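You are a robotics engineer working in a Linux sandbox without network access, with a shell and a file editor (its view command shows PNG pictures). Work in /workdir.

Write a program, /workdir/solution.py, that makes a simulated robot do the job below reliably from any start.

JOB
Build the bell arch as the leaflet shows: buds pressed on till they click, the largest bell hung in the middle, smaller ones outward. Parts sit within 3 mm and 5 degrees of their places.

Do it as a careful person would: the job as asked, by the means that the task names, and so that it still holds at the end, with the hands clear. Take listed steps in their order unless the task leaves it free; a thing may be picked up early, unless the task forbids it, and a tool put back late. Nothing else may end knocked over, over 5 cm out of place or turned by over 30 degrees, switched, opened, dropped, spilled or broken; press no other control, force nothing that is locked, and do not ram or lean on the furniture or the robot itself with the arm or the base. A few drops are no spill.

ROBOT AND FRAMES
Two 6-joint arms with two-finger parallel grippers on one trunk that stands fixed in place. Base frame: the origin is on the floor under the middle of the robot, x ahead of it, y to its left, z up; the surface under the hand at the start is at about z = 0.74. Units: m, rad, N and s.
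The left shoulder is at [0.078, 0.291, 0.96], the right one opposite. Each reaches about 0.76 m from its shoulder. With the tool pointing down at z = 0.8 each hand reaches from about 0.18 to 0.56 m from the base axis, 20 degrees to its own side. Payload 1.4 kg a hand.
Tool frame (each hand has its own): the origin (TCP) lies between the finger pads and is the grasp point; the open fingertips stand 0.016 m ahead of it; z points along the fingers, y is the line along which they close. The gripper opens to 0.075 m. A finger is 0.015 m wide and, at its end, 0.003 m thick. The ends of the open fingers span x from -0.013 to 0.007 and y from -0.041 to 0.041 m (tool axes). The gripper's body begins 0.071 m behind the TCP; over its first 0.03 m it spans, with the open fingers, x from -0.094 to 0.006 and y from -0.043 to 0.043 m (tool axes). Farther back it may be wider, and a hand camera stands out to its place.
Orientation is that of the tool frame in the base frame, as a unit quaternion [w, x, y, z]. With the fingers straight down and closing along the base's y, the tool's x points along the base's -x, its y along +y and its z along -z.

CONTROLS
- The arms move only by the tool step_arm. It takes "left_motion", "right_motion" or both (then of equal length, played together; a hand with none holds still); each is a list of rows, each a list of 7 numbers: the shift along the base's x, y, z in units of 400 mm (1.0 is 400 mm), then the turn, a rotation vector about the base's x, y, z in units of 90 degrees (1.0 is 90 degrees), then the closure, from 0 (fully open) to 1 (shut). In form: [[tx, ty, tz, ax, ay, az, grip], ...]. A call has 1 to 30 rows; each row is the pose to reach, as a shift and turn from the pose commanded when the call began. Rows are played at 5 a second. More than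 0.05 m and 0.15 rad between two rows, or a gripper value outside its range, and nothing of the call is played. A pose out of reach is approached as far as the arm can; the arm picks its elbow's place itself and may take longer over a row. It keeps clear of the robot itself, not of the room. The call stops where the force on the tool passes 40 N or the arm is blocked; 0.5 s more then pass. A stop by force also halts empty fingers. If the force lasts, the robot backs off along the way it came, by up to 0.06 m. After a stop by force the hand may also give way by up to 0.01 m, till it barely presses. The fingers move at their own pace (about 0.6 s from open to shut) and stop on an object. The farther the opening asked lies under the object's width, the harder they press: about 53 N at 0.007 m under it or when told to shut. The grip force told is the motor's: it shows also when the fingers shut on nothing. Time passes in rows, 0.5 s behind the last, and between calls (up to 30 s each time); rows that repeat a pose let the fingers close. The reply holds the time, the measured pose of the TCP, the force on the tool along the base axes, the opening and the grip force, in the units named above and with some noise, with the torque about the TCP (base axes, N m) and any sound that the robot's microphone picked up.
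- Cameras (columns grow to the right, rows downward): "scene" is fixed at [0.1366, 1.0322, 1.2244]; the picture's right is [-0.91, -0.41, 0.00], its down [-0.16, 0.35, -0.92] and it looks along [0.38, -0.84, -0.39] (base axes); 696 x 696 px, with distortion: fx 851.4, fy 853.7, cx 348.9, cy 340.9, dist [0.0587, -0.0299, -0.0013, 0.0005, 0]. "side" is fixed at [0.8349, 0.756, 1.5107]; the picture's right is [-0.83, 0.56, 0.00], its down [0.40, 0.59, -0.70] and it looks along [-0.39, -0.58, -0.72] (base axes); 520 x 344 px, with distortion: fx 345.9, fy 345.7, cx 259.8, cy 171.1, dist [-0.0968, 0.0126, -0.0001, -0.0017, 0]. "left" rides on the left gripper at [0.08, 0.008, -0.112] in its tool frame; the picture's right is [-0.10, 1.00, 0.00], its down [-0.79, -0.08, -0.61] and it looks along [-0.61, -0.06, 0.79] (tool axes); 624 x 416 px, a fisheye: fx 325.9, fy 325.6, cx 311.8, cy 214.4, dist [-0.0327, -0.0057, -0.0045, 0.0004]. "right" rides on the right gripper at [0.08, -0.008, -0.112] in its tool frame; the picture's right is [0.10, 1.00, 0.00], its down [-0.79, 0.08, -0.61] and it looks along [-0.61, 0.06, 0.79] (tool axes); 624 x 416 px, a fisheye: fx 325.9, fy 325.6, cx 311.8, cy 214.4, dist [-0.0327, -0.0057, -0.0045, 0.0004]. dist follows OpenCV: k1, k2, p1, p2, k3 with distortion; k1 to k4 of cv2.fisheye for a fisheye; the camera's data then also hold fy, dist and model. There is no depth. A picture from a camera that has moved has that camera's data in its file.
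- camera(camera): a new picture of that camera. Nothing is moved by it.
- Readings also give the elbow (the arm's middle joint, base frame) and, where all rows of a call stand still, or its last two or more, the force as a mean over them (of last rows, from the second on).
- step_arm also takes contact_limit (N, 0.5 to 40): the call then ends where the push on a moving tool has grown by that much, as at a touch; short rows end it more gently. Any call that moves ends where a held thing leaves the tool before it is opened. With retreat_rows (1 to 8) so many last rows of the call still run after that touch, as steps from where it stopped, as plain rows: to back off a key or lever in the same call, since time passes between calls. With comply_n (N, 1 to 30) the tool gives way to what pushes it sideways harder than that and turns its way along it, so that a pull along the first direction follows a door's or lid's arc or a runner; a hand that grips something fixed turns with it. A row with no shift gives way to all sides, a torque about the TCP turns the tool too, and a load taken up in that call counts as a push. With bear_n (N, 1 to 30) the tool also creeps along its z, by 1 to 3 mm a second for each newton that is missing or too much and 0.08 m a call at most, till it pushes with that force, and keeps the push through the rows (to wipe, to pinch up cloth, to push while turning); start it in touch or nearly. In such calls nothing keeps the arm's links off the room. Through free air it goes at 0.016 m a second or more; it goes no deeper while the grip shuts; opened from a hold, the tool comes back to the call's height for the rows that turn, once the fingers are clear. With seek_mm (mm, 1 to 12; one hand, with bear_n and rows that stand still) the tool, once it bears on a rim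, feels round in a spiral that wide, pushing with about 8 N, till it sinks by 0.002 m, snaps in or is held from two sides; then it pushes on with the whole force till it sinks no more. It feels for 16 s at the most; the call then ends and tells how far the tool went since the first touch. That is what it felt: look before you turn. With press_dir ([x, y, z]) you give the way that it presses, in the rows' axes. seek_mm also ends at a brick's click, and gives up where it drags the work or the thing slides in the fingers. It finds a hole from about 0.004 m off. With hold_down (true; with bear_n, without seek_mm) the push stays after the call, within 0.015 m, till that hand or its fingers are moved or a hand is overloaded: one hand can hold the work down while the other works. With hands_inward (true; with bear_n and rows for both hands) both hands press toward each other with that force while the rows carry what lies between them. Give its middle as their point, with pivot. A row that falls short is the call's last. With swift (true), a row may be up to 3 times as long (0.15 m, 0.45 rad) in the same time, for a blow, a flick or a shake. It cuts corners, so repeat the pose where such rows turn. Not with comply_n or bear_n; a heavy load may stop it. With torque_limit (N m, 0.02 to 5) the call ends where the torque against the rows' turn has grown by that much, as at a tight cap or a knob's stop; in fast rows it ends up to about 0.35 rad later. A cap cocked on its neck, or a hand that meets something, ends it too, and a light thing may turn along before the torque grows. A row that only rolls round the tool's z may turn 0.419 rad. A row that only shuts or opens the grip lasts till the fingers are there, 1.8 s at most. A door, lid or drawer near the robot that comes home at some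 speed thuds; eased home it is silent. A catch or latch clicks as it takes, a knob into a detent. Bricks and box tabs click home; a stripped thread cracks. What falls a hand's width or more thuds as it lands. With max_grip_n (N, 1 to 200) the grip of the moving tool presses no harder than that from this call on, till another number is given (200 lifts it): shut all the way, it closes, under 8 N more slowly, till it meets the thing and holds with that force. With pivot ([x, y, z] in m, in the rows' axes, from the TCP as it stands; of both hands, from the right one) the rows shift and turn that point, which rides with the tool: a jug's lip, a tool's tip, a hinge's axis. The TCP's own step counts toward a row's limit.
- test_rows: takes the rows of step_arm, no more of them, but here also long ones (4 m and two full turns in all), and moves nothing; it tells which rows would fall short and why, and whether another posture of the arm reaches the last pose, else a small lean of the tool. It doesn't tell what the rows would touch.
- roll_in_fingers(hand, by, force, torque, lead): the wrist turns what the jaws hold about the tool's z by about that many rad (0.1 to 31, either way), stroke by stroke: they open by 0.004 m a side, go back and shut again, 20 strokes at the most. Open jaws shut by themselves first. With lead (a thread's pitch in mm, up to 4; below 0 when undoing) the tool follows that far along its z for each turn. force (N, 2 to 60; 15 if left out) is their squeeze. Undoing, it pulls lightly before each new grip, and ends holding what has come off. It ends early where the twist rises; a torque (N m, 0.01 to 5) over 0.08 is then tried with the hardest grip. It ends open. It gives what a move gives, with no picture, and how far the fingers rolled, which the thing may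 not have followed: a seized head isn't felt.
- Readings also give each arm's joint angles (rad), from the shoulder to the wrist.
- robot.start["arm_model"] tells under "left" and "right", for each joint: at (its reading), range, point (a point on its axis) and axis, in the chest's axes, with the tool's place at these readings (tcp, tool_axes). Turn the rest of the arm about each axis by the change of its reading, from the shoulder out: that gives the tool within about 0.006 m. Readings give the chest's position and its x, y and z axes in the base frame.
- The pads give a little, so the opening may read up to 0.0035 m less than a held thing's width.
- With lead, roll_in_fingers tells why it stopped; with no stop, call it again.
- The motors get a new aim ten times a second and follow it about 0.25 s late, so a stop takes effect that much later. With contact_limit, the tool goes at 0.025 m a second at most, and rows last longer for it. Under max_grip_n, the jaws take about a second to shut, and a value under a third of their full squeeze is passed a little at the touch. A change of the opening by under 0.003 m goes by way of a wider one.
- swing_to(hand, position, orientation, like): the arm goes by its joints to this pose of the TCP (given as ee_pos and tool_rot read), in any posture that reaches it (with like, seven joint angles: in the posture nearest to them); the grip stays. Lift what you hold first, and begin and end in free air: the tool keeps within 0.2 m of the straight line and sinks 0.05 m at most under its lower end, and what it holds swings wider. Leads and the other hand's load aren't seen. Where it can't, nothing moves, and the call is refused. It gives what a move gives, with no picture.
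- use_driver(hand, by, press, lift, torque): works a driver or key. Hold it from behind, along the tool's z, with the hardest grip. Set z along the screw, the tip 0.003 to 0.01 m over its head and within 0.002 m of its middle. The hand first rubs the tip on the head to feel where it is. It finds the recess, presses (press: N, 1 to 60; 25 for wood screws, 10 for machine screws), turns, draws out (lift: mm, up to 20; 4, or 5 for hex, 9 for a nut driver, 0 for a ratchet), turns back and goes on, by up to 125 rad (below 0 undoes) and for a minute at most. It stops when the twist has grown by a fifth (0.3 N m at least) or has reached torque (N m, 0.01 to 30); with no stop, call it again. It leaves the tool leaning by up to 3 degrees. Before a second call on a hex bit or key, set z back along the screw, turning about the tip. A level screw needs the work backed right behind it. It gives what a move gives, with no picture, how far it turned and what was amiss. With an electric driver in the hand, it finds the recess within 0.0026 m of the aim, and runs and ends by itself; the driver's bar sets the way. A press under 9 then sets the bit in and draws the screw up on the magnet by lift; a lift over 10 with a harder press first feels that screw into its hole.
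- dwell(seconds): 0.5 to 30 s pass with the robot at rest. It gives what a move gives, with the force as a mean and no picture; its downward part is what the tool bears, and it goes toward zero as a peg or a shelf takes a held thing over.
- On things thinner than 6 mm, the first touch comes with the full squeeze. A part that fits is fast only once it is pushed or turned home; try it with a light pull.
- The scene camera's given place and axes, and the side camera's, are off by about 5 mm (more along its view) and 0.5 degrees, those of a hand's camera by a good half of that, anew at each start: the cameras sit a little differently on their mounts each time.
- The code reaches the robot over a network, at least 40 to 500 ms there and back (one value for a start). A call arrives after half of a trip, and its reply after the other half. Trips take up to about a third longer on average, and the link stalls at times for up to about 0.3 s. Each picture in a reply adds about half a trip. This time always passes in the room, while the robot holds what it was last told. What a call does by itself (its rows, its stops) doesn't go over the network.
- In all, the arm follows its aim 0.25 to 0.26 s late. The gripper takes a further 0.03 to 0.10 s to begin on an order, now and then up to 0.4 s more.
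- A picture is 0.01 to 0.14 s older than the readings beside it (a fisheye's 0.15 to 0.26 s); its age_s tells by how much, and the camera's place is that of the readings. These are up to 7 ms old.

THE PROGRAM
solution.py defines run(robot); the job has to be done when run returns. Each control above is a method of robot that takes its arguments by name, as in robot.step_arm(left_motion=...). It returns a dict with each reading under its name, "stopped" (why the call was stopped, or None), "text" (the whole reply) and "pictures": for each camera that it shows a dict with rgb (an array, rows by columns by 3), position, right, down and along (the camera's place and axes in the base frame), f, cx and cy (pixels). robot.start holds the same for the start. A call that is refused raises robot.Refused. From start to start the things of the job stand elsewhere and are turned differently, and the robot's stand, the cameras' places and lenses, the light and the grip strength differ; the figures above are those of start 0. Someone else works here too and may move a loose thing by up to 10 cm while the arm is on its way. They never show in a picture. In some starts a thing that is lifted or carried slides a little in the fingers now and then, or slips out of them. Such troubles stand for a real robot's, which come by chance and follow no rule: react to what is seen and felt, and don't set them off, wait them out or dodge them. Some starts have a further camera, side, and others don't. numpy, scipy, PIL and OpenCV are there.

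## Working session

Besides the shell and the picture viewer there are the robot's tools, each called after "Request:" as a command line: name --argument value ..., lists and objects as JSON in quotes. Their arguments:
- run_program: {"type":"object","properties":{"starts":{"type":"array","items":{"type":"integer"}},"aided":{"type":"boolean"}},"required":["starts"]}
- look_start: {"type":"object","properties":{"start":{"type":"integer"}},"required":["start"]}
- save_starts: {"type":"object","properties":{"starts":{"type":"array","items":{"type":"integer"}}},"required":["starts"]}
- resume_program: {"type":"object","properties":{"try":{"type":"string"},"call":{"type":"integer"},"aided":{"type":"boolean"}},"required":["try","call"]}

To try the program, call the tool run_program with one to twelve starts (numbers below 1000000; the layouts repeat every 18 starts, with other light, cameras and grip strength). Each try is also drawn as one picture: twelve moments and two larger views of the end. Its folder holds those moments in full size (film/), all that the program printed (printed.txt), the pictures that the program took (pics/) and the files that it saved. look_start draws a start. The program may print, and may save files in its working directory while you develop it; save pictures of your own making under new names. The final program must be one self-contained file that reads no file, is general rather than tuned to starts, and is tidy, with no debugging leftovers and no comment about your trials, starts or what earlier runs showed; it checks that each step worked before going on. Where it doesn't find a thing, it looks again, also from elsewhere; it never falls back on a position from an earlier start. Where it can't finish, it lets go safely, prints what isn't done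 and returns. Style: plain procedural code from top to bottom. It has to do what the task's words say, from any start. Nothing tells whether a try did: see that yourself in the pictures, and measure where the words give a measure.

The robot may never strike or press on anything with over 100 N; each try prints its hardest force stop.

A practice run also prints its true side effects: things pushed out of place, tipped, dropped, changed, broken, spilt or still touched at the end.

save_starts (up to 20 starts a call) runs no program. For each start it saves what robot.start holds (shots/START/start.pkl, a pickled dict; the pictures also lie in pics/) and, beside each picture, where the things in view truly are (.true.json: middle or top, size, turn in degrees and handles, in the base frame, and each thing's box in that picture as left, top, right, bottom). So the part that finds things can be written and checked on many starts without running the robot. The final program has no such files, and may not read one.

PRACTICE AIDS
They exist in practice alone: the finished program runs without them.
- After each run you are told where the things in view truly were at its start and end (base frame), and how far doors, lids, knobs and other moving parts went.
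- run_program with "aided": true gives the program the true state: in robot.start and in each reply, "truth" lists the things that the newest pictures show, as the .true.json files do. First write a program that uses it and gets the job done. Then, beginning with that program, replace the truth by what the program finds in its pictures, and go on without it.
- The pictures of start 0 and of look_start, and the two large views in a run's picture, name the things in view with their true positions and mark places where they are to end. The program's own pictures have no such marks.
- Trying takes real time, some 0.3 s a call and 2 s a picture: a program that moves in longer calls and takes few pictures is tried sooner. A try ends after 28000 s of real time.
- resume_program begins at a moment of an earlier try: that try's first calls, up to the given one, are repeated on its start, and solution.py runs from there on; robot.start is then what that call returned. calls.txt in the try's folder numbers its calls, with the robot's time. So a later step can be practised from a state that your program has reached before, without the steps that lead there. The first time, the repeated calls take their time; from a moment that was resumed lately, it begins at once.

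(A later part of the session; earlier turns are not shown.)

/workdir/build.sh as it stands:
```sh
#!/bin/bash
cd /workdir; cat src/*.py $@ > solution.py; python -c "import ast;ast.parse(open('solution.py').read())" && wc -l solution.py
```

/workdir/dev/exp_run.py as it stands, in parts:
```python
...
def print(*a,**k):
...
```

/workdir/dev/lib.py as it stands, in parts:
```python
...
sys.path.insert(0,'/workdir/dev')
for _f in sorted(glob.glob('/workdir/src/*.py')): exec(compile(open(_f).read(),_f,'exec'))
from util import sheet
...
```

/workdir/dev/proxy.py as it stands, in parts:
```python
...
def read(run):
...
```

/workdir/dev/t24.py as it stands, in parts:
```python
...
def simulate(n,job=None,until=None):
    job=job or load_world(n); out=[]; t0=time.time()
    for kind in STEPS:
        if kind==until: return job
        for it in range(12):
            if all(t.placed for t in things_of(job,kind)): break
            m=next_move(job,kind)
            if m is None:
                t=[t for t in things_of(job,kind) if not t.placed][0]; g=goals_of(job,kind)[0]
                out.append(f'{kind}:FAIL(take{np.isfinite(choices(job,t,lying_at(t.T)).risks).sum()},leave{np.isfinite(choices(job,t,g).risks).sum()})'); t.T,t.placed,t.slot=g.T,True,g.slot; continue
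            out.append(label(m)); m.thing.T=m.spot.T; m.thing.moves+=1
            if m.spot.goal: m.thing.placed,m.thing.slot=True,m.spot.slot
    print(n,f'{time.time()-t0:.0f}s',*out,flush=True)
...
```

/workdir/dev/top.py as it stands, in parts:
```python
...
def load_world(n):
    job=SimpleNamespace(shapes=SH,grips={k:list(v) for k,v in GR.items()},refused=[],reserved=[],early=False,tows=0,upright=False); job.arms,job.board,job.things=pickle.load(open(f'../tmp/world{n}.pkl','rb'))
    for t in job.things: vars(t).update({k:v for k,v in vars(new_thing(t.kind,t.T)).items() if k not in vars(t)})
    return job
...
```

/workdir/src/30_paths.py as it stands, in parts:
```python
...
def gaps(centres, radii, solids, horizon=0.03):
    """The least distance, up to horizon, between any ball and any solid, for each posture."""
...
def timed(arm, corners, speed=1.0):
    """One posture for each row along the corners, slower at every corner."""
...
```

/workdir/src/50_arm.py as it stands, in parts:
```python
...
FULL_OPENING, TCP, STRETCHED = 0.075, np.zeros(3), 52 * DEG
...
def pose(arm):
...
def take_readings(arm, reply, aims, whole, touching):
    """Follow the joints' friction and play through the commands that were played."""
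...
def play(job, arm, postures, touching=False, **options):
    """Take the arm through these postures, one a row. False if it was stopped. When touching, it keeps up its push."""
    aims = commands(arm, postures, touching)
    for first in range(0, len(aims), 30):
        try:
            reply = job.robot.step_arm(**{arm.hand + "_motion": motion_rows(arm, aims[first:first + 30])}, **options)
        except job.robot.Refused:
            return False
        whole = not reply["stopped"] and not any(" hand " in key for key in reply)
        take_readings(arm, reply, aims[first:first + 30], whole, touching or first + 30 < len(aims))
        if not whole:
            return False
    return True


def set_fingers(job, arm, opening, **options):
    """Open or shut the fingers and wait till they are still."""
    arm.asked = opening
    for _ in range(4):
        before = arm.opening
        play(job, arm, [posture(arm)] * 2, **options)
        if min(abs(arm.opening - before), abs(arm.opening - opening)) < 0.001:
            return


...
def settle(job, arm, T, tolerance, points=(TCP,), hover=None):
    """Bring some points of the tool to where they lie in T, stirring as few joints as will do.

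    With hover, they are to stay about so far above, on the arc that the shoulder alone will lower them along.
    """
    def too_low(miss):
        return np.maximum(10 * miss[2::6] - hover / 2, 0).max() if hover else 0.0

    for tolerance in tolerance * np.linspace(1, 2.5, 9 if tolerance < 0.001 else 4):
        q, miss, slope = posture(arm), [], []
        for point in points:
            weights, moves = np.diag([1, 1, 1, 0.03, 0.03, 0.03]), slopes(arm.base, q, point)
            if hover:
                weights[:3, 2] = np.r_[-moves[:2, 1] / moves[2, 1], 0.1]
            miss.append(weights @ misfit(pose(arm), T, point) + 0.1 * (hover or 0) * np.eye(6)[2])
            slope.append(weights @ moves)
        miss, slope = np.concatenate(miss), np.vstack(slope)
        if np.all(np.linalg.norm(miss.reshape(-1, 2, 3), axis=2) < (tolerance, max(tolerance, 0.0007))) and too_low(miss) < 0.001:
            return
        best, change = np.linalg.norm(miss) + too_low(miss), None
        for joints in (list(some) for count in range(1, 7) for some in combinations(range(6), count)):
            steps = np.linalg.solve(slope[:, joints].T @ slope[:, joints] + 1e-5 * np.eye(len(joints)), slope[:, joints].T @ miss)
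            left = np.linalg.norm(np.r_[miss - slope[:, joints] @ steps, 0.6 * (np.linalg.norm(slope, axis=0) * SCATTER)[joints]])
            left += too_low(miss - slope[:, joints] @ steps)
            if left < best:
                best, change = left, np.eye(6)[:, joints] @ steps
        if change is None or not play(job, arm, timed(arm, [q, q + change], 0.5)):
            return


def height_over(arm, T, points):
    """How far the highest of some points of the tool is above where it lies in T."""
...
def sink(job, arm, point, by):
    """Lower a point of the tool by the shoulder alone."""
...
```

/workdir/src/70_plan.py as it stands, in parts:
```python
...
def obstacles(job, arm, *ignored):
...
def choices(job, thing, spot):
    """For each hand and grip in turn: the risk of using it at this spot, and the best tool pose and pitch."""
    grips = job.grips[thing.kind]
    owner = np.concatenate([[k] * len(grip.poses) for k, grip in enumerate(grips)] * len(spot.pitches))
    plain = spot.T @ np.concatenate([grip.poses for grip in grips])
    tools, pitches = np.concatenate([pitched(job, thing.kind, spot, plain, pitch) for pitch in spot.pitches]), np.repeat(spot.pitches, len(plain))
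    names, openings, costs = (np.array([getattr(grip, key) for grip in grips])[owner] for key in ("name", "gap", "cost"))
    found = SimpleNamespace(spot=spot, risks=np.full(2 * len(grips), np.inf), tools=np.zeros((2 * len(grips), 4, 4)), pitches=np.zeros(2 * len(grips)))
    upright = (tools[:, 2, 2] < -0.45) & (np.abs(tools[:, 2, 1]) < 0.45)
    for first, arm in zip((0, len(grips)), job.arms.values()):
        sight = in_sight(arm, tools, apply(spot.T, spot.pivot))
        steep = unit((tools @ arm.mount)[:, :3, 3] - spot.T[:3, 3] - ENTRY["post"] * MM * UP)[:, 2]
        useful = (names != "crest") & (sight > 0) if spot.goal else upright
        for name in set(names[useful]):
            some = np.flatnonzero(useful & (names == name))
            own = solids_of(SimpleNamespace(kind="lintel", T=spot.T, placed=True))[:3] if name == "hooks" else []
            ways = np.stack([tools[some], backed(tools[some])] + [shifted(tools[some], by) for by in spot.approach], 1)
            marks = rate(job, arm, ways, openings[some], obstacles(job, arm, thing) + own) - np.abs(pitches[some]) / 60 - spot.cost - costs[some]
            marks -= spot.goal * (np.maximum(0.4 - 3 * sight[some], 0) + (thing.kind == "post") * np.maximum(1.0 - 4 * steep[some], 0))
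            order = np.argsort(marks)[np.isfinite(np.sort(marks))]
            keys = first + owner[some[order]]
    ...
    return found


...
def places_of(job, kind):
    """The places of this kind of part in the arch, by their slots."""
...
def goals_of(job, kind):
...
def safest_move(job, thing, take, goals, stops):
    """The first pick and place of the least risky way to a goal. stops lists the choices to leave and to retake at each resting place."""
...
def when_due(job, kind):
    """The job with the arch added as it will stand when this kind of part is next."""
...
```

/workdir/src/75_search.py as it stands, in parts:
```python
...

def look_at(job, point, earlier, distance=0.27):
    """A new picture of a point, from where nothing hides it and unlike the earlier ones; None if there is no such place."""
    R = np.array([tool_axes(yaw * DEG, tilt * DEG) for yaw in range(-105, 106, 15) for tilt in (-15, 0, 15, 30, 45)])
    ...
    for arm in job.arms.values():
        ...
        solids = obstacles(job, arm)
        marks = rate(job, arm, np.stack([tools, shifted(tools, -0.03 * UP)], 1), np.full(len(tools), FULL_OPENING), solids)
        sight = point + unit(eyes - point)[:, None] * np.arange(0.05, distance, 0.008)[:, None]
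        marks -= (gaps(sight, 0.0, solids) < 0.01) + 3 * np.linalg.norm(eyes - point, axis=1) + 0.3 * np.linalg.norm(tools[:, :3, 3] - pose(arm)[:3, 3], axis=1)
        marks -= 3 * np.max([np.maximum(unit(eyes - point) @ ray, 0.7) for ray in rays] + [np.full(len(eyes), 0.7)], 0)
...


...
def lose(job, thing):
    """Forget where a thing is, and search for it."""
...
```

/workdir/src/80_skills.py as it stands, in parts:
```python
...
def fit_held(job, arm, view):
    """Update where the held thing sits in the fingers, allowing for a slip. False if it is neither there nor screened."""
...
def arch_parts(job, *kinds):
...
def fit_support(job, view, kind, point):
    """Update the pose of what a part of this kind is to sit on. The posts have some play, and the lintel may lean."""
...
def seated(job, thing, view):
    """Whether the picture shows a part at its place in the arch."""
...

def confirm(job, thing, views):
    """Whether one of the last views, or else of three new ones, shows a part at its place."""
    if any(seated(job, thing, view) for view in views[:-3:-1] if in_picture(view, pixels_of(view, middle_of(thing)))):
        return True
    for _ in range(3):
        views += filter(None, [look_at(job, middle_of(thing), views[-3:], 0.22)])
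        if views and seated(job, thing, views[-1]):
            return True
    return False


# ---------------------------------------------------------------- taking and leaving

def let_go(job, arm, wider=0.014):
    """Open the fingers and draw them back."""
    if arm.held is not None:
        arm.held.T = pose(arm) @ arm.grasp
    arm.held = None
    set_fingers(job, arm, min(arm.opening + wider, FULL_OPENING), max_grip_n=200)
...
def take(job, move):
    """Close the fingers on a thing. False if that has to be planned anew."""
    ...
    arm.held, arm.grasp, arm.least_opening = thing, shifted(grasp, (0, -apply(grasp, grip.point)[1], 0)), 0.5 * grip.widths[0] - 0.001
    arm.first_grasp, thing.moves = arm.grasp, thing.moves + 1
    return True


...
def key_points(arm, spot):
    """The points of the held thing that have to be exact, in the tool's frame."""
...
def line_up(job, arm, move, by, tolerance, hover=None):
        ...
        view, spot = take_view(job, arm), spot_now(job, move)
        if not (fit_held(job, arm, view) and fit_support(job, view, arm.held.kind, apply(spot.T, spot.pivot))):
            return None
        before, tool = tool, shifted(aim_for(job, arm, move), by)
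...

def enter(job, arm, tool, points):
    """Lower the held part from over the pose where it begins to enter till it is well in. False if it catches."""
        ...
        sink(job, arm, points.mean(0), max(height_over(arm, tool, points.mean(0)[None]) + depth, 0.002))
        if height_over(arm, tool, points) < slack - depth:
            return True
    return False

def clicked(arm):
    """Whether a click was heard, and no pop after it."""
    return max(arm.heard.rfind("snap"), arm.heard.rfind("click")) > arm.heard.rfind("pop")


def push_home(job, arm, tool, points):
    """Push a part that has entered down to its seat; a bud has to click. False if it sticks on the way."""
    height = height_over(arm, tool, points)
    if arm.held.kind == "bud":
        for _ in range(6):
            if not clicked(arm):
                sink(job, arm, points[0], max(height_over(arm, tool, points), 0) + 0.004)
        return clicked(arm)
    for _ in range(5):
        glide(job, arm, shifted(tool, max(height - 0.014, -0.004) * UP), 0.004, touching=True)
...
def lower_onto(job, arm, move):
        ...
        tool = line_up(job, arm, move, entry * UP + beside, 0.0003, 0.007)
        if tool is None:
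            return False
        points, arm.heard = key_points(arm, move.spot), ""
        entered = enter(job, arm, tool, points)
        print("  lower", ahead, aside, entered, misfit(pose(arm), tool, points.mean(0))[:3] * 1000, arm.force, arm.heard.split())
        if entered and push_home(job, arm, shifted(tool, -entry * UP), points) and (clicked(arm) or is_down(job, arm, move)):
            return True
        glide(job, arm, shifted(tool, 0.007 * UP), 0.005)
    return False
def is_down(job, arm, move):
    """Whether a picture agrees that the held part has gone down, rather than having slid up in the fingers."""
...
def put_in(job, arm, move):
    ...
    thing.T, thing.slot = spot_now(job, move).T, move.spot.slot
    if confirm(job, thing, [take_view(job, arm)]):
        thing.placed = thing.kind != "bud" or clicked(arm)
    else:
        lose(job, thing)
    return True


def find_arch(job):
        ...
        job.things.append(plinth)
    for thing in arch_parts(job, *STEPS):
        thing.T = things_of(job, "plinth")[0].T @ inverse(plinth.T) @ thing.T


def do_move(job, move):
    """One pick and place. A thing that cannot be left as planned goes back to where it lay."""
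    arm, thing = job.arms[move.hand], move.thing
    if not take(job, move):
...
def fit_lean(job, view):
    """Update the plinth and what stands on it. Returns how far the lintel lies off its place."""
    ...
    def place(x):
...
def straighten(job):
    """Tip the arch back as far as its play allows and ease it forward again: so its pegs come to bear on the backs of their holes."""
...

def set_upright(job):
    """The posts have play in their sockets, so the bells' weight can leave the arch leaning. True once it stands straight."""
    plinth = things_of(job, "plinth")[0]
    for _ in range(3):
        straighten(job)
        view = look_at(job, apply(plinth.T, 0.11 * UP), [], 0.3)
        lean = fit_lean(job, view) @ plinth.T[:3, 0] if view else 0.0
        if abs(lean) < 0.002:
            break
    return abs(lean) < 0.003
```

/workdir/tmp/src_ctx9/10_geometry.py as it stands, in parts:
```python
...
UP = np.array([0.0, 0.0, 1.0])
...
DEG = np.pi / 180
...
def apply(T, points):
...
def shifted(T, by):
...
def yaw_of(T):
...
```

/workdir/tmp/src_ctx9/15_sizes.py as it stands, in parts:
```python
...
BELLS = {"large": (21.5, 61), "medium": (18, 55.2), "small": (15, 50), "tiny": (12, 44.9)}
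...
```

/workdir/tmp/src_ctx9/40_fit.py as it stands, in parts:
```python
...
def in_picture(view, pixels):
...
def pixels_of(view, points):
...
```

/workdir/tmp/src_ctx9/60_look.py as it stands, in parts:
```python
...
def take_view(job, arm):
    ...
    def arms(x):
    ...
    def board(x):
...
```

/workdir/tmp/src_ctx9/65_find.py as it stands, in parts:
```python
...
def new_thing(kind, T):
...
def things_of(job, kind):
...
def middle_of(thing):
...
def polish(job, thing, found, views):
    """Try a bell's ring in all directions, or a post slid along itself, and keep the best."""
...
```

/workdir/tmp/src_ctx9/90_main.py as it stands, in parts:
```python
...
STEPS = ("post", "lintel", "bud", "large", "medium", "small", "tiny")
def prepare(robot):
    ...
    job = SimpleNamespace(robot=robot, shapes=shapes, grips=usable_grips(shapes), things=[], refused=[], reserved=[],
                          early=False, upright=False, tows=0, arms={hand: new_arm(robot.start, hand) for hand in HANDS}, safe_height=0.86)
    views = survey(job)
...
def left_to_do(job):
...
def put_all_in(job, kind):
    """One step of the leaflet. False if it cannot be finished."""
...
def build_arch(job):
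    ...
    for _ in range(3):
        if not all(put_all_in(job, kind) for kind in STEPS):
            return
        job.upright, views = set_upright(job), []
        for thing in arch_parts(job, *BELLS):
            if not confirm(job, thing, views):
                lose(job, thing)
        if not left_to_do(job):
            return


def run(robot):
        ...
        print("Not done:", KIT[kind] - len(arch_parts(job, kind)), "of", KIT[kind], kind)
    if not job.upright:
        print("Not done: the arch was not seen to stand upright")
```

```bash
cd /workdir && python - <<'E'
def sub(p,a,b,n=1):
    s=open('src/'+p).read(); assert s.count(a)>=1,(p,a); assert n==0 or s.count(a)==n,(p,a,s.count(a)); open('src/'+p,'w').write(s.replace(a,b))
sub('50_arm.py','''        take_readings(arm, reply, aims[first:first + 30], whole, touching or first + 30 < len(aims))
''','''        take_readings(arm, reply, aims[first:first + 30], whole, touching or first + 30 < len(aims))
        job.pops += reply.get("heard", "").count("pop") * (arm.held is None or arm.held.kind != "bud")
''')
sub('50_arm.py','''def set_fingers(''','''def clicked(arm):
    """Whether the held thing was heard to click, with no pop after it."""
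    return arm.held is not None and max(arm.heard.rfind("snap"), arm.heard.rfind("click")) > arm.heard.rfind("pop")


def set_fingers(''')
sub('50_arm.py','''        if change is None or not play(job, arm, timed(arm, [q, q + change], 0.5)):''','''        if change is None or clicked(arm) or not play(job, arm, timed(arm, [q, q + change], 0.5)):''')
sub('80_skills.py','''def clicked(arm):
    """Whether a click was heard, and no pop after it."""
    return max(arm.heard.rfind("snap"), arm.heard.rfind("click")) > arm.heard.rfind("pop")


def push_home(job, arm, tool, points):
    """Push a part that has entered down to its seat; a bud has to click. False if it sticks on the way."""
    height = height_over(arm, tool, points)
    if arm.held.kind == "bud":
        for _ in range(6):
            if not clicked(arm):
                sink(job, arm, points[0], max(height_over(arm, tool, points), 0) + 0.004)
        return clicked(arm)
    for''','''def press_on(job, arm, tool, points, pushes):
    """Press the held bud on a little harder each time, till it clicks. False if it does not."""
    for _ in range(pushes):
        if not clicked(arm):
            sink(job, arm, points[0], max(height_over(arm, tool, points), 0) + 0.004)
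    return clicked(arm)


def push_home(job, arm, tool, points):
    """Push a post or the lintel, once it has entered, down to its seat. False if it sticks on the way."""
    height = height_over(arm, tool, points)
    for''')
sub('80_skills.py','''    arm.first_grasp, thing.moves = arm.grasp, thing.moves + 1''','''    arm.first_grasp, arm.heard, thing.moves = arm.grasp, "", thing.moves + 1''')
sub('80_skills.py','''        if not (fit_held(job, arm, view) and fit_support(job, view, arm.held.kind, apply(spot.T, spot.pivot))):
            return None''','''        if clicked(arm) or not (fit_held(job, arm, view) and fit_support(job, view, arm.held.kind, apply(spot.T, spot.pivot))):
            return None''')
sub('80_skills.py','''        if tool is None:
            return False
        points, arm.heard = key_points(arm, move.spot), ""
        entered = enter(job, arm, tool, points)
''','''        if tool is None or clicked(arm):
            return clicked(arm)
        points, home = key_points(arm, move.spot), shifted(tool, -entry * UP)
        entered = enter(job, arm, tool, points)
''')
sub('80_skills.py','''        if entered and push_home(job, arm, shifted(tool, -entry * UP), points) and (clicked(arm) or is_down(job, arm, move)):
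            return True
''','''        if entered and arm.held.kind == "bud" and press_on(job, arm, home, points, 6):
            return True
        if entered and arm.held.kind != "bud" and push_home(job, arm, home, points) and is_down(job, arm, move):
            return True
''')
sub('80_skills.py','''        if height_over(arm, tool, points) < slack - depth:
            return True''','''        if height_over(arm, tool, points) < slack - depth or clicked(arm):
            return True''')
sub('80_skills.py','''def confirm(job, thing, views):
    """Whether one of the last views, or else of three new ones, shows a part at its place."""
    if any(seated(job, thing, view) for view in views[:-3:-1] if in_picture(view, pixels_of(view, middle_of(thing)))):
        return True
    for _ in range(3):
        views += filter(None, [look_at(job, middle_of(thing), views[-3:], 0.22)])
        if views and seated(job, thing, views[-1]):
            return True
    return False
''','''def confirm(job, thing, views):
    """Whether one of these views, or else of four new ones, shows a part at its place."""
    if any(seated(job, thing, view) for view in views if in_picture(view, pixels_of(view, middle_of(thing)))):
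        return True
    for count in range(4):
        views += filter(None, [look_at(job, middle_of(thing), views[len(views) - count:], 0.22, thing)])
        if views and seated(job, thing, views[-1]):
            return True
    return False


def check_placed(job, thing, views):
    """A part that no picture shows at its place is searched for. If it lies nowhere else either, it stays in doubt."""
    thing.seen = confirm(job, thing, views)
    if not thing.seen and not lose(job, thing):
        job.things.append(thing)
    thing.placed = True
''')
sub('80_skills.py','''    if confirm(job, thing, [take_view(job, arm)]):
        thing.placed = thing.kind != "bud" or clicked(arm)
    else:
        lose(job, thing)
    return True
''','''    check_placed(job, thing, [take_view(job, arm)])
    return True


def press_buds(job):
    """After a pop, grip each bud in turn and press it: one that has come loose clicks again."""
    for bud in arch_parts(job, "bud") * 2 * (job.pops > 0):
        options = choices(job, bud, places_of(job, "bud")[bud.slot])
        move = safest_move(job, bud, options, [options], [])
        arm = job.arms[move.hand]
        if job.pops and move.risk < 100 and take(job, move):
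            job.pops -= press_on(job, arm, pose(arm), key_points(arm, move.spot), 3)
            print("  pressed", job.pops, arm.force, arm.heard)
            let_go(job, arm, 0.012)
''')
sub('80_skills.py','''def set_upright(job):
    """The posts have play in their sockets, so the bells' weight can leave the arch leaning. True once it stands straight."""
    plinth = things_of(job, "plinth")[0]
    for _ in range(3):
        straighten(job)
        view = look_at(job, apply(plinth.T, 0.11 * UP), [], 0.3)
        lean = fit_lean(job, view) @ plinth.T[:3, 0] if view else 0.0
        if abs(lean) < 0.002:
            break
    return abs(lean) < 0.003
''','''def set_upright(job):
    """The posts have play in their sockets, so the bells' weight can leave the arch leaning. Returns the last view of it, in a list."""
    plinth = things_of(job, "plinth")[0]
    for _ in range(3):
        straighten(job)
        view = look_at(job, apply(plinth.T, 0.11 * UP), [], 0.3)
        job.lean = abs(fit_lean(job, view) @ plinth.T[:3, 0]) if view else np.inf
        if job.lean < 0.002:
            break
    return [view] if view else []
''')
sub('75_search.py','def look_at(job, point, earlier, distance=0.27):\n    """A new picture of a point, from','def look_at(job, point, earlier, distance=0.27, thing=None):\n    """A new picture of a point or a thing there, from')
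sub('75_search.py','''np.arange(0.05, distance, 0.008)[:, None]
        marks -= (gaps(sight, 0.0, solids) < 0.01) + 3''','''np.arange(0.02 if thing else 0.05, distance, 0.008)[:, None]
        marks -= (gaps(sight, 0.0, obstacles(job, arm, thing)) < 0.008) + 3''')
sub('90_main.py','early=False, upright=False, tows=0,','early=False, lean=np.inf, tows=0, pops=0,')
sub('90_main.py','''        if not all(put_all_in(job, kind) for kind in STEPS):
            return
        job.upright, views = set_upright(job), []
        for thing in arch_parts(job, *BELLS):
            if not confirm(job, thing, views):
                lose(job, thing)
        if not left_to_do(job):
            return
''','''        for kind in STEPS:
            if not put_all_in(job, kind):
                return
            press_buds(job)
        views = set_upright(job)
        for thing in arch_parts(job, *BELLS):
            check_placed(job, thing, views)
        if not left_to_do(job) and not job.pops:
            return
''')
sub('90_main.py','''    if not job.upright:
        print("Not done: the arch was not seen to stand upright")''','''    for thing in arch_parts(job, *STEPS):
        if not thing.seen:
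            print("Not done: a", thing.kind, "was not seen at its place")
    if job.pops:
        print("Not done: a bud came loose and did not click again")
    if job.lean > 0.003:
        print("Not done: the arch was not seen to stand upright")''')
E
sed -i 's/tows=0,upright=False/tows=0,pops=0,lean=9/' dev/top.py; cd dev; cat > t89.py <<'E'
from top import *
for n in (0,1,2,3,4,5,6,8,11,12,13,16,17):
    job=load_world(n); plinth=things_of(job,'plinth')[0]; bare=SimpleNamespace(**dict(vars(job),things=[plinth]+things_of(job,'leaflet')))
    print(n,(plinth.T[:2,3]*1000).round(),round(yaw_of(plinth.T)/DEG),'board',(job.board[:2,3]*1000).round(),*[f"{kind[:3]}{choices(f,new_thing(kind,None),s).risks.min():.2f}" for kind in STEPS for f in [when_due(bare,kind)] for s in goals_of(f,kind)],flush=True)
E
python t89.py > ../tmp/d1.txt & python t24.py 0 1 2 3 4 5 6; wait; cat ../tmp/d1.txt
```

```text
0 90s po~Rp20 poLp27 po~Lp40 poLp20 li~Lc0 liLh35 buLb30 buLb30 laLr30 meLr30 me_Rs135(1.5) meRs121p34(1.0) smLr20 sm_Ls142(1.6) sm~Ls72p26(1.0) smLr30 tiLr40 ti~Lr10 tiLr40
1 66s sm_Rs135(2.1) poRp20 poLp20 li~Lc-15 liLh35 buRb30 buLb30 la_Ls128(1.0) laLs93p12 meRr30 me~Lr10(0.6) meLr30 smLr30 sm~Ls-58p-20(1.1) smRr30 tiRr40 ti~Rr30 tiLr40
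2 54s poLp27 po~Rp20 poLp20 li~Lc0 liLh16 buLb30 bu_Rs121(1.3) buLs-44(0.7) la_Ls135(1.3) la~Ls72p22(1.0) laLr30p12 meLr20 me~Rr30(0.6) meLr20 smLr30 smLr20 tiLr20 ti~Rr30(0.6) tiLr20
3 58s poRp10 po_Lb93(1.3) poLb-58(0.6) li~Lc0 liLh35 buRb30 buLb30 la~Ls30(0.8) laLr30 meRr20 me~Lr-10(0.8) meLr30 smLr30 smLr30 ti_Rs-107(1.3) tiRs79p24(0.7) ti~Rs0(1.6) tiLr40
4 9s poLp20 po~Rp20 poLp20 li~Lc0 liLh35 buLb30 buLb30 laLr30 meLr40 meLr30 smLr30 smLr30 tiRr40 ti~Lr0(0.6) tiLr40
5 22s sm~Rr40(0.6) poLp27 poRb-37(0.7) li~Lc0 liLh35 buRb40 buLb30 laLr30 meLr30 me~Rs30(0.9) meLr30 smRr40 sm~Ls44(0.9) smLr30 tiRr40 tiLr40
6 18s poLp20 poRp27 li~Lc15 liLh35 buRb30 buLs86(1.1) laLs107p24(0.7) meLr30 meLr40 smLr30 smRr40 tiLr40 tiRr40
0 [480. 199.] 0 board [410. 199.] pos0.11 pos0.07 lin0.05 bud0.08 bud0.11 lar0.10 med0.26 med0.24 sma0.27 sma0.23 tin0.25 tin0.24
1 [446.  79.] 3 board [376.  76.] pos0.08 pos0.08 lin0.06 bud0.10 bud0.11 lar0.11 med0.28 med0.27 sma0.28 sma0.26 tin0.28 tin0.26
2 [459. 200.] -169 board [374. 210.] pos0.05 pos0.07 lin0.06 bud0.12 bud0.07 lar0.10 med0.29 med0.30 sma0.25 sma0.28 tin0.27 tin0.32
3 [382.  59.] -1 board [312.  60.] pos0.07 pos0.06 lin0.06 bud0.08 bud0.11 lar0.11 med0.29 med0.28 sma0.29 sma0.27 tin0.30 tin0.26
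4 [452. 211.] -1 board [383. 212.] pos0.08 pos0.08 lin0.05 bud0.08 bud0.11 lar0.10 med0.26 med0.24 sma0.27 sma0.23 tin0.26 tin0.24
5 [549.  85.] 0 board [477.  85.] pos0.33 pos0.12 lin0.06 bud0.12 bud0.16 lar0.10 med0.27 med0.26 sma0.28 sma0.25 tin0.27 tin0.24
6 [483.  92.] -1 board [410.  92.] pos0.09 pos0.10 lin0.06 bud0.10 bud0.17 lar0.10 med0.27 med0.26 sma0.28 sma0.25 tin0.27 tin0.24
8 [390. 246.] 1 board [320. 245.] pos0.08 pos0.05 lin0.05 bud0.08 bud0.09 lar0.09 med0.26 med0.24 sma0.27 sma0.24 tin0.26 tin0.25
11 [440.  43.] 3 board [370.  40.] pos0.09 pos0.06 lin0.06 bud0.09 bud0.09 lar0.11 med0.28 med0.28 sma0.28 sma0.27 tin0.27 tin0.27
12 [534. 197.] 1 board [464. 196.] pos0.39 pos0.08 lin0.05 bud0.14 bud0.14 lar0.10 med0.26 med0.24 sma0.26 sma0.23 tin0.25 tin0.23
13 [495.  48.] 0 board [425.  48.] pos0.08 pos0.08 lin0.06 bud0.10 bud0.12 lar0.11 med0.28 med0.27 sma0.28 sma0.26 tin0.27 tin0.26
16 [393. 248.] 0 board [323. 248.] pos0.07 pos0.05 lin0.05 bud0.08 bud0.09 lar0.09 med0.26 med0.23 sma0.27 sma0.24 tin0.26 tin0.25
17 [376. 201.] 1 board [305. 200.] pos0.08 pos0.05 lin0.06 bud0.07 bud0.10 lar0.10 med0.27 med0.25 sma0.28 sma0.23 tin0.26 tin0.24
```

```bash
cd /workdir/dev; sed -i 's#/workdir/src/\*.py#'"'"'+os.environ.get("SRC","/workdir/src")+'"'"'/*.py#' lib.py; head -5 lib.py; (SRC=/workdir/tmp/src_ctx9 python t24.py 0 1 2 3 5 6 > ../tmp/d1.txt 2>&1 &) ; python t24.py 8 11 12 13 16 17; sleep 30; cat ../tmp/d1.txt
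```

```text
import glob,os,sys,time,pickle
os.environ.setdefault('OMP_NUM_THREADS','1')
sys.path.insert(0,'/workdir/dev')
for _f in sorted(glob.glob(''+os.environ.get("SRC","/workdir/src")+'/*.py')): exec(compile(open(_f).read(),_f,'exec'))
from util import sheet
8 28s poLp20 po_Lb114(1.3) po~Rp50(0.7) poLp10 li~Lc0 liLh35 buLb30 buLb20 laLr30 meLr30 me~Rr30 meLr30 smLr30 sm~Lr10 smLr30 tiLr30 tiRr40
11 27s poLp20 po_Rb114(1.3) poRb58(0.6) li~Lc0 liLh35 buRb30 buLb30 laLr10p-24 meLr40 meRr30 smLr30 sm~Rr0(0.6) smRr30 tiRr30 ti~Rr0(0.6) tiLr40
12 76s me_Lr0(3.2) poLp20 poRb58(1.0) liLh28 buLb30 buRb50 laLr30 meLr30 me~Rs79p21(1.2) meLr30 smLr30 smLr20 tiLr30 tiRr40p-12
13 69s po~Rp40 poRp20 po_Lb79(1.3) poLb58(0.7) li~Lc15 liLh35 buRb30 buLb30 la_Ls114(1.8) la~Ls79p22(1.1) laRr40 meLr30 meRr30 smLr30 smRr30 tiRr40 ti~Rr30 tiLr40
16 72s bu_Ls121(1.5) poLp20 po_Lb100(1.6) poLb-51(0.8) li~Lc0 liLh35 buRb30 bu_Ls100(1.4) bu~Ls58p14(0.8) buLb30 laLr30 meLr30 meLr20 smLr30 smLr30 tiLr30 ti~Lr0 tiLr40
17 74s poLp20 poLp20 li~Lc0 liLh35 buLb30 buLb30 la_Ls114(1.6) la~Ls65p12(1.0) laLr30 meLr30 me_Rs114(1.5) me~Ls-58p-21(1.0) meLr30 sm~Lr10 smLr30 sm~Lr-20(0.7) smRr30 tiRr40 ti~Ls-20p-10(1.2) tiLr40
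0 58s poLb58 poRb58 li~Lc0 liLh35 buLb30 buLb30 laLr30 meLr30 me_Rs128(1.5) meRs121p34(1.0) smRr40 sm_Ls135(1.5) sm~Ls72p20(0.9) smLr40 tiLr40 ti~Lr10 tiLr40
1 58s sm_Rs135(1.9) poRp20 poLp20 li~Lc-15 liLh35 buRb30 buLb30 la_Ls128(1.0) laLs93p12 meRr30 me~Lr0 meLr30 smLr30 sm~Ls72p20(1.0) smLr30 tiRr40 ti~Rr30 tiLr40
2 56s poLp27 poRb58 li~Lc0 liLh16 buLb30 bu_Ls135(1.3) bu~Rs58p7(0.8) buLb30 la_Ls121(1.3) la~Ls79p22(1.1) laLr30p12 meLr20 me~Rr30(0.6) meLr20 smLr30 smLr20 tiLr20 ti~Rr30(0.6) tiLr20
3 68s poRp10 poLb72(0.6) li~Lc0 liLh35 buRb30 buLb30 la~Ls30(0.8) laLr30 meRr20 me~Lr-10(0.8) meLr30 smLr30 smLr30 ti_Rs-107(1.3) tiRs79p24(0.7) ti~Rs0(1.6) tiLr40
5 22s sm~Rr40 poLp27 poLb58 li~Lc0 liLh35 buRb40 buLb30 laLr30 meLr30 me~Rs30(0.9) meRr40 smRr30 sm~Ls51(0.9) smLr30 tiRr40 tiLr30
6 20s poLp20 poRp27 li~Lc15 liLh35 buRb30 buLs86(1.1) laLs107p24(0.6) meLr30 meLr30 smLr30 smRr40 tiLr40 tiRr40
```

```bash
cd /workdir; sed -i 's/ - spot.T\[:3, 3\] - ENTRY\["post"\] \* MM \* UP)\[:, 2\]/ - spot.T[:3, 3])[:, 2]/' src/70_plan.py; grep -n "steep" src/70_plan.py; cd dev; (python t24.py 0 2 3 5 > ../tmp/d1.txt 2>&1 &) ; python t24.py 8 11 13 16; sleep 10; cat ../tmp/d1.txt; cd ..; ./build.sh dev/exp_run.py; cat dev/cfg.py
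```

```text
139:        steep = unit((tools @ arm.mount)[:, :3, 3] - spot.T[:3, 3])[:, 2]
146:            marks -= spot.goal * (np.maximum(0.4 - 3 * sight[some], 0) + (thing.kind == "post") * np.maximum(1.0 - 4 * steep[some], 0))
8 26s poLp20 po_Lb114(1.3) po~Rp50(0.7) poLp10 li~Lc0 liLh35 buLb30 buLb20 laLr30 meLr30 me~Rr30 meLr30 smLr30 sm~Lr10 smLr30 tiLr30 tiRr40
11 26s poLp20 po_Rb114(1.1) poRb58 li~Lc0 liLh35 buRb30 buLb30 laLr10p-24 meLr40 meRr30 smLr30 sm~Rr0(0.6) smRr30 tiRr30 ti~Rr0(0.6) tiLr40
13 60s po~Rp40 poRp20 po_Lb79(1.1) poLb58 li~Lc15 liLh35 buRb30 buLb30 la_Ls114(1.8) la~Ls79p22(1.1) laRr40 meLr30 meRr30 smLr30 smRr30 tiRr40 ti~Rr30 tiLr40
16 78s bu_Ls121(1.5) poLp20 po_Lb107(1.5) poLb58(0.9) li~Lc0 liLh35 buRb30 bu_Ls100(1.4) bu~Ls58p14(0.8) buLb30 laLr30 meLr30 meLr20 smLr30 smLr30 tiLr30 ti~Lr0 tiLr40
0 72s poLb58 poRb58 li~Lc0 liLh35 buLb30 buLb30 laLr30 meLr30 me_Rs135(1.5) meRs121p34(1.0) smLr20 sm_Ls142(1.6) sm~Ls72p26(1.0) smLr30 tiLr40 ti~Lr10 tiLr40
2 58s poLp27 poRb58 li~Lc0 liLh16 buLb30 bu_Rs121(1.3) buLs-44(0.7) la_Ls135(1.3) la~Ls72p22(1.0) laLr30p12 meLr20 me~Rr30(0.6) meLr20 smLr30 smLr20 tiLr20 ti~Rr30(0.6) tiLr20
2333 solution.py
resume=None
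```

```bash
cd /workdir
cat tmp/d1.txt
```

```text
0 72s poLb58 poRb58 li~Lc0 liLh35 buLb30 buLb30 laLr30 meLr30 me_Rs135(1.5) meRs121p34(1.0) smLr20 sm_Ls142(1.6) sm~Ls72p26(1.0) smLr30 tiLr40 ti~Lr10 tiLr40
2 58s poLp27 poRb58 li~Lc0 liLh16 buLb30 bu_Rs121(1.3) buLs-44(0.7) la_Ls135(1.3) la~Ls72p22(1.0) laLr30p12 meLr20 me~Rr30(0.6) meLr20 smLr30 smLr20 tiLr20 ti~Rr30(0.6) tiLr20
3 78s poRp10 poLb65(1.0) li~Lc0 liLh35 buRb30 buLb30 la~Ls30(0.8) laLr30 meRr20 me~Lr-10(0.8) meLr30 smLr30 smLr30 ti_Rs-107(1.3) tiRs79p24(0.7) ti~Rs0(1.6) tiLr40
```

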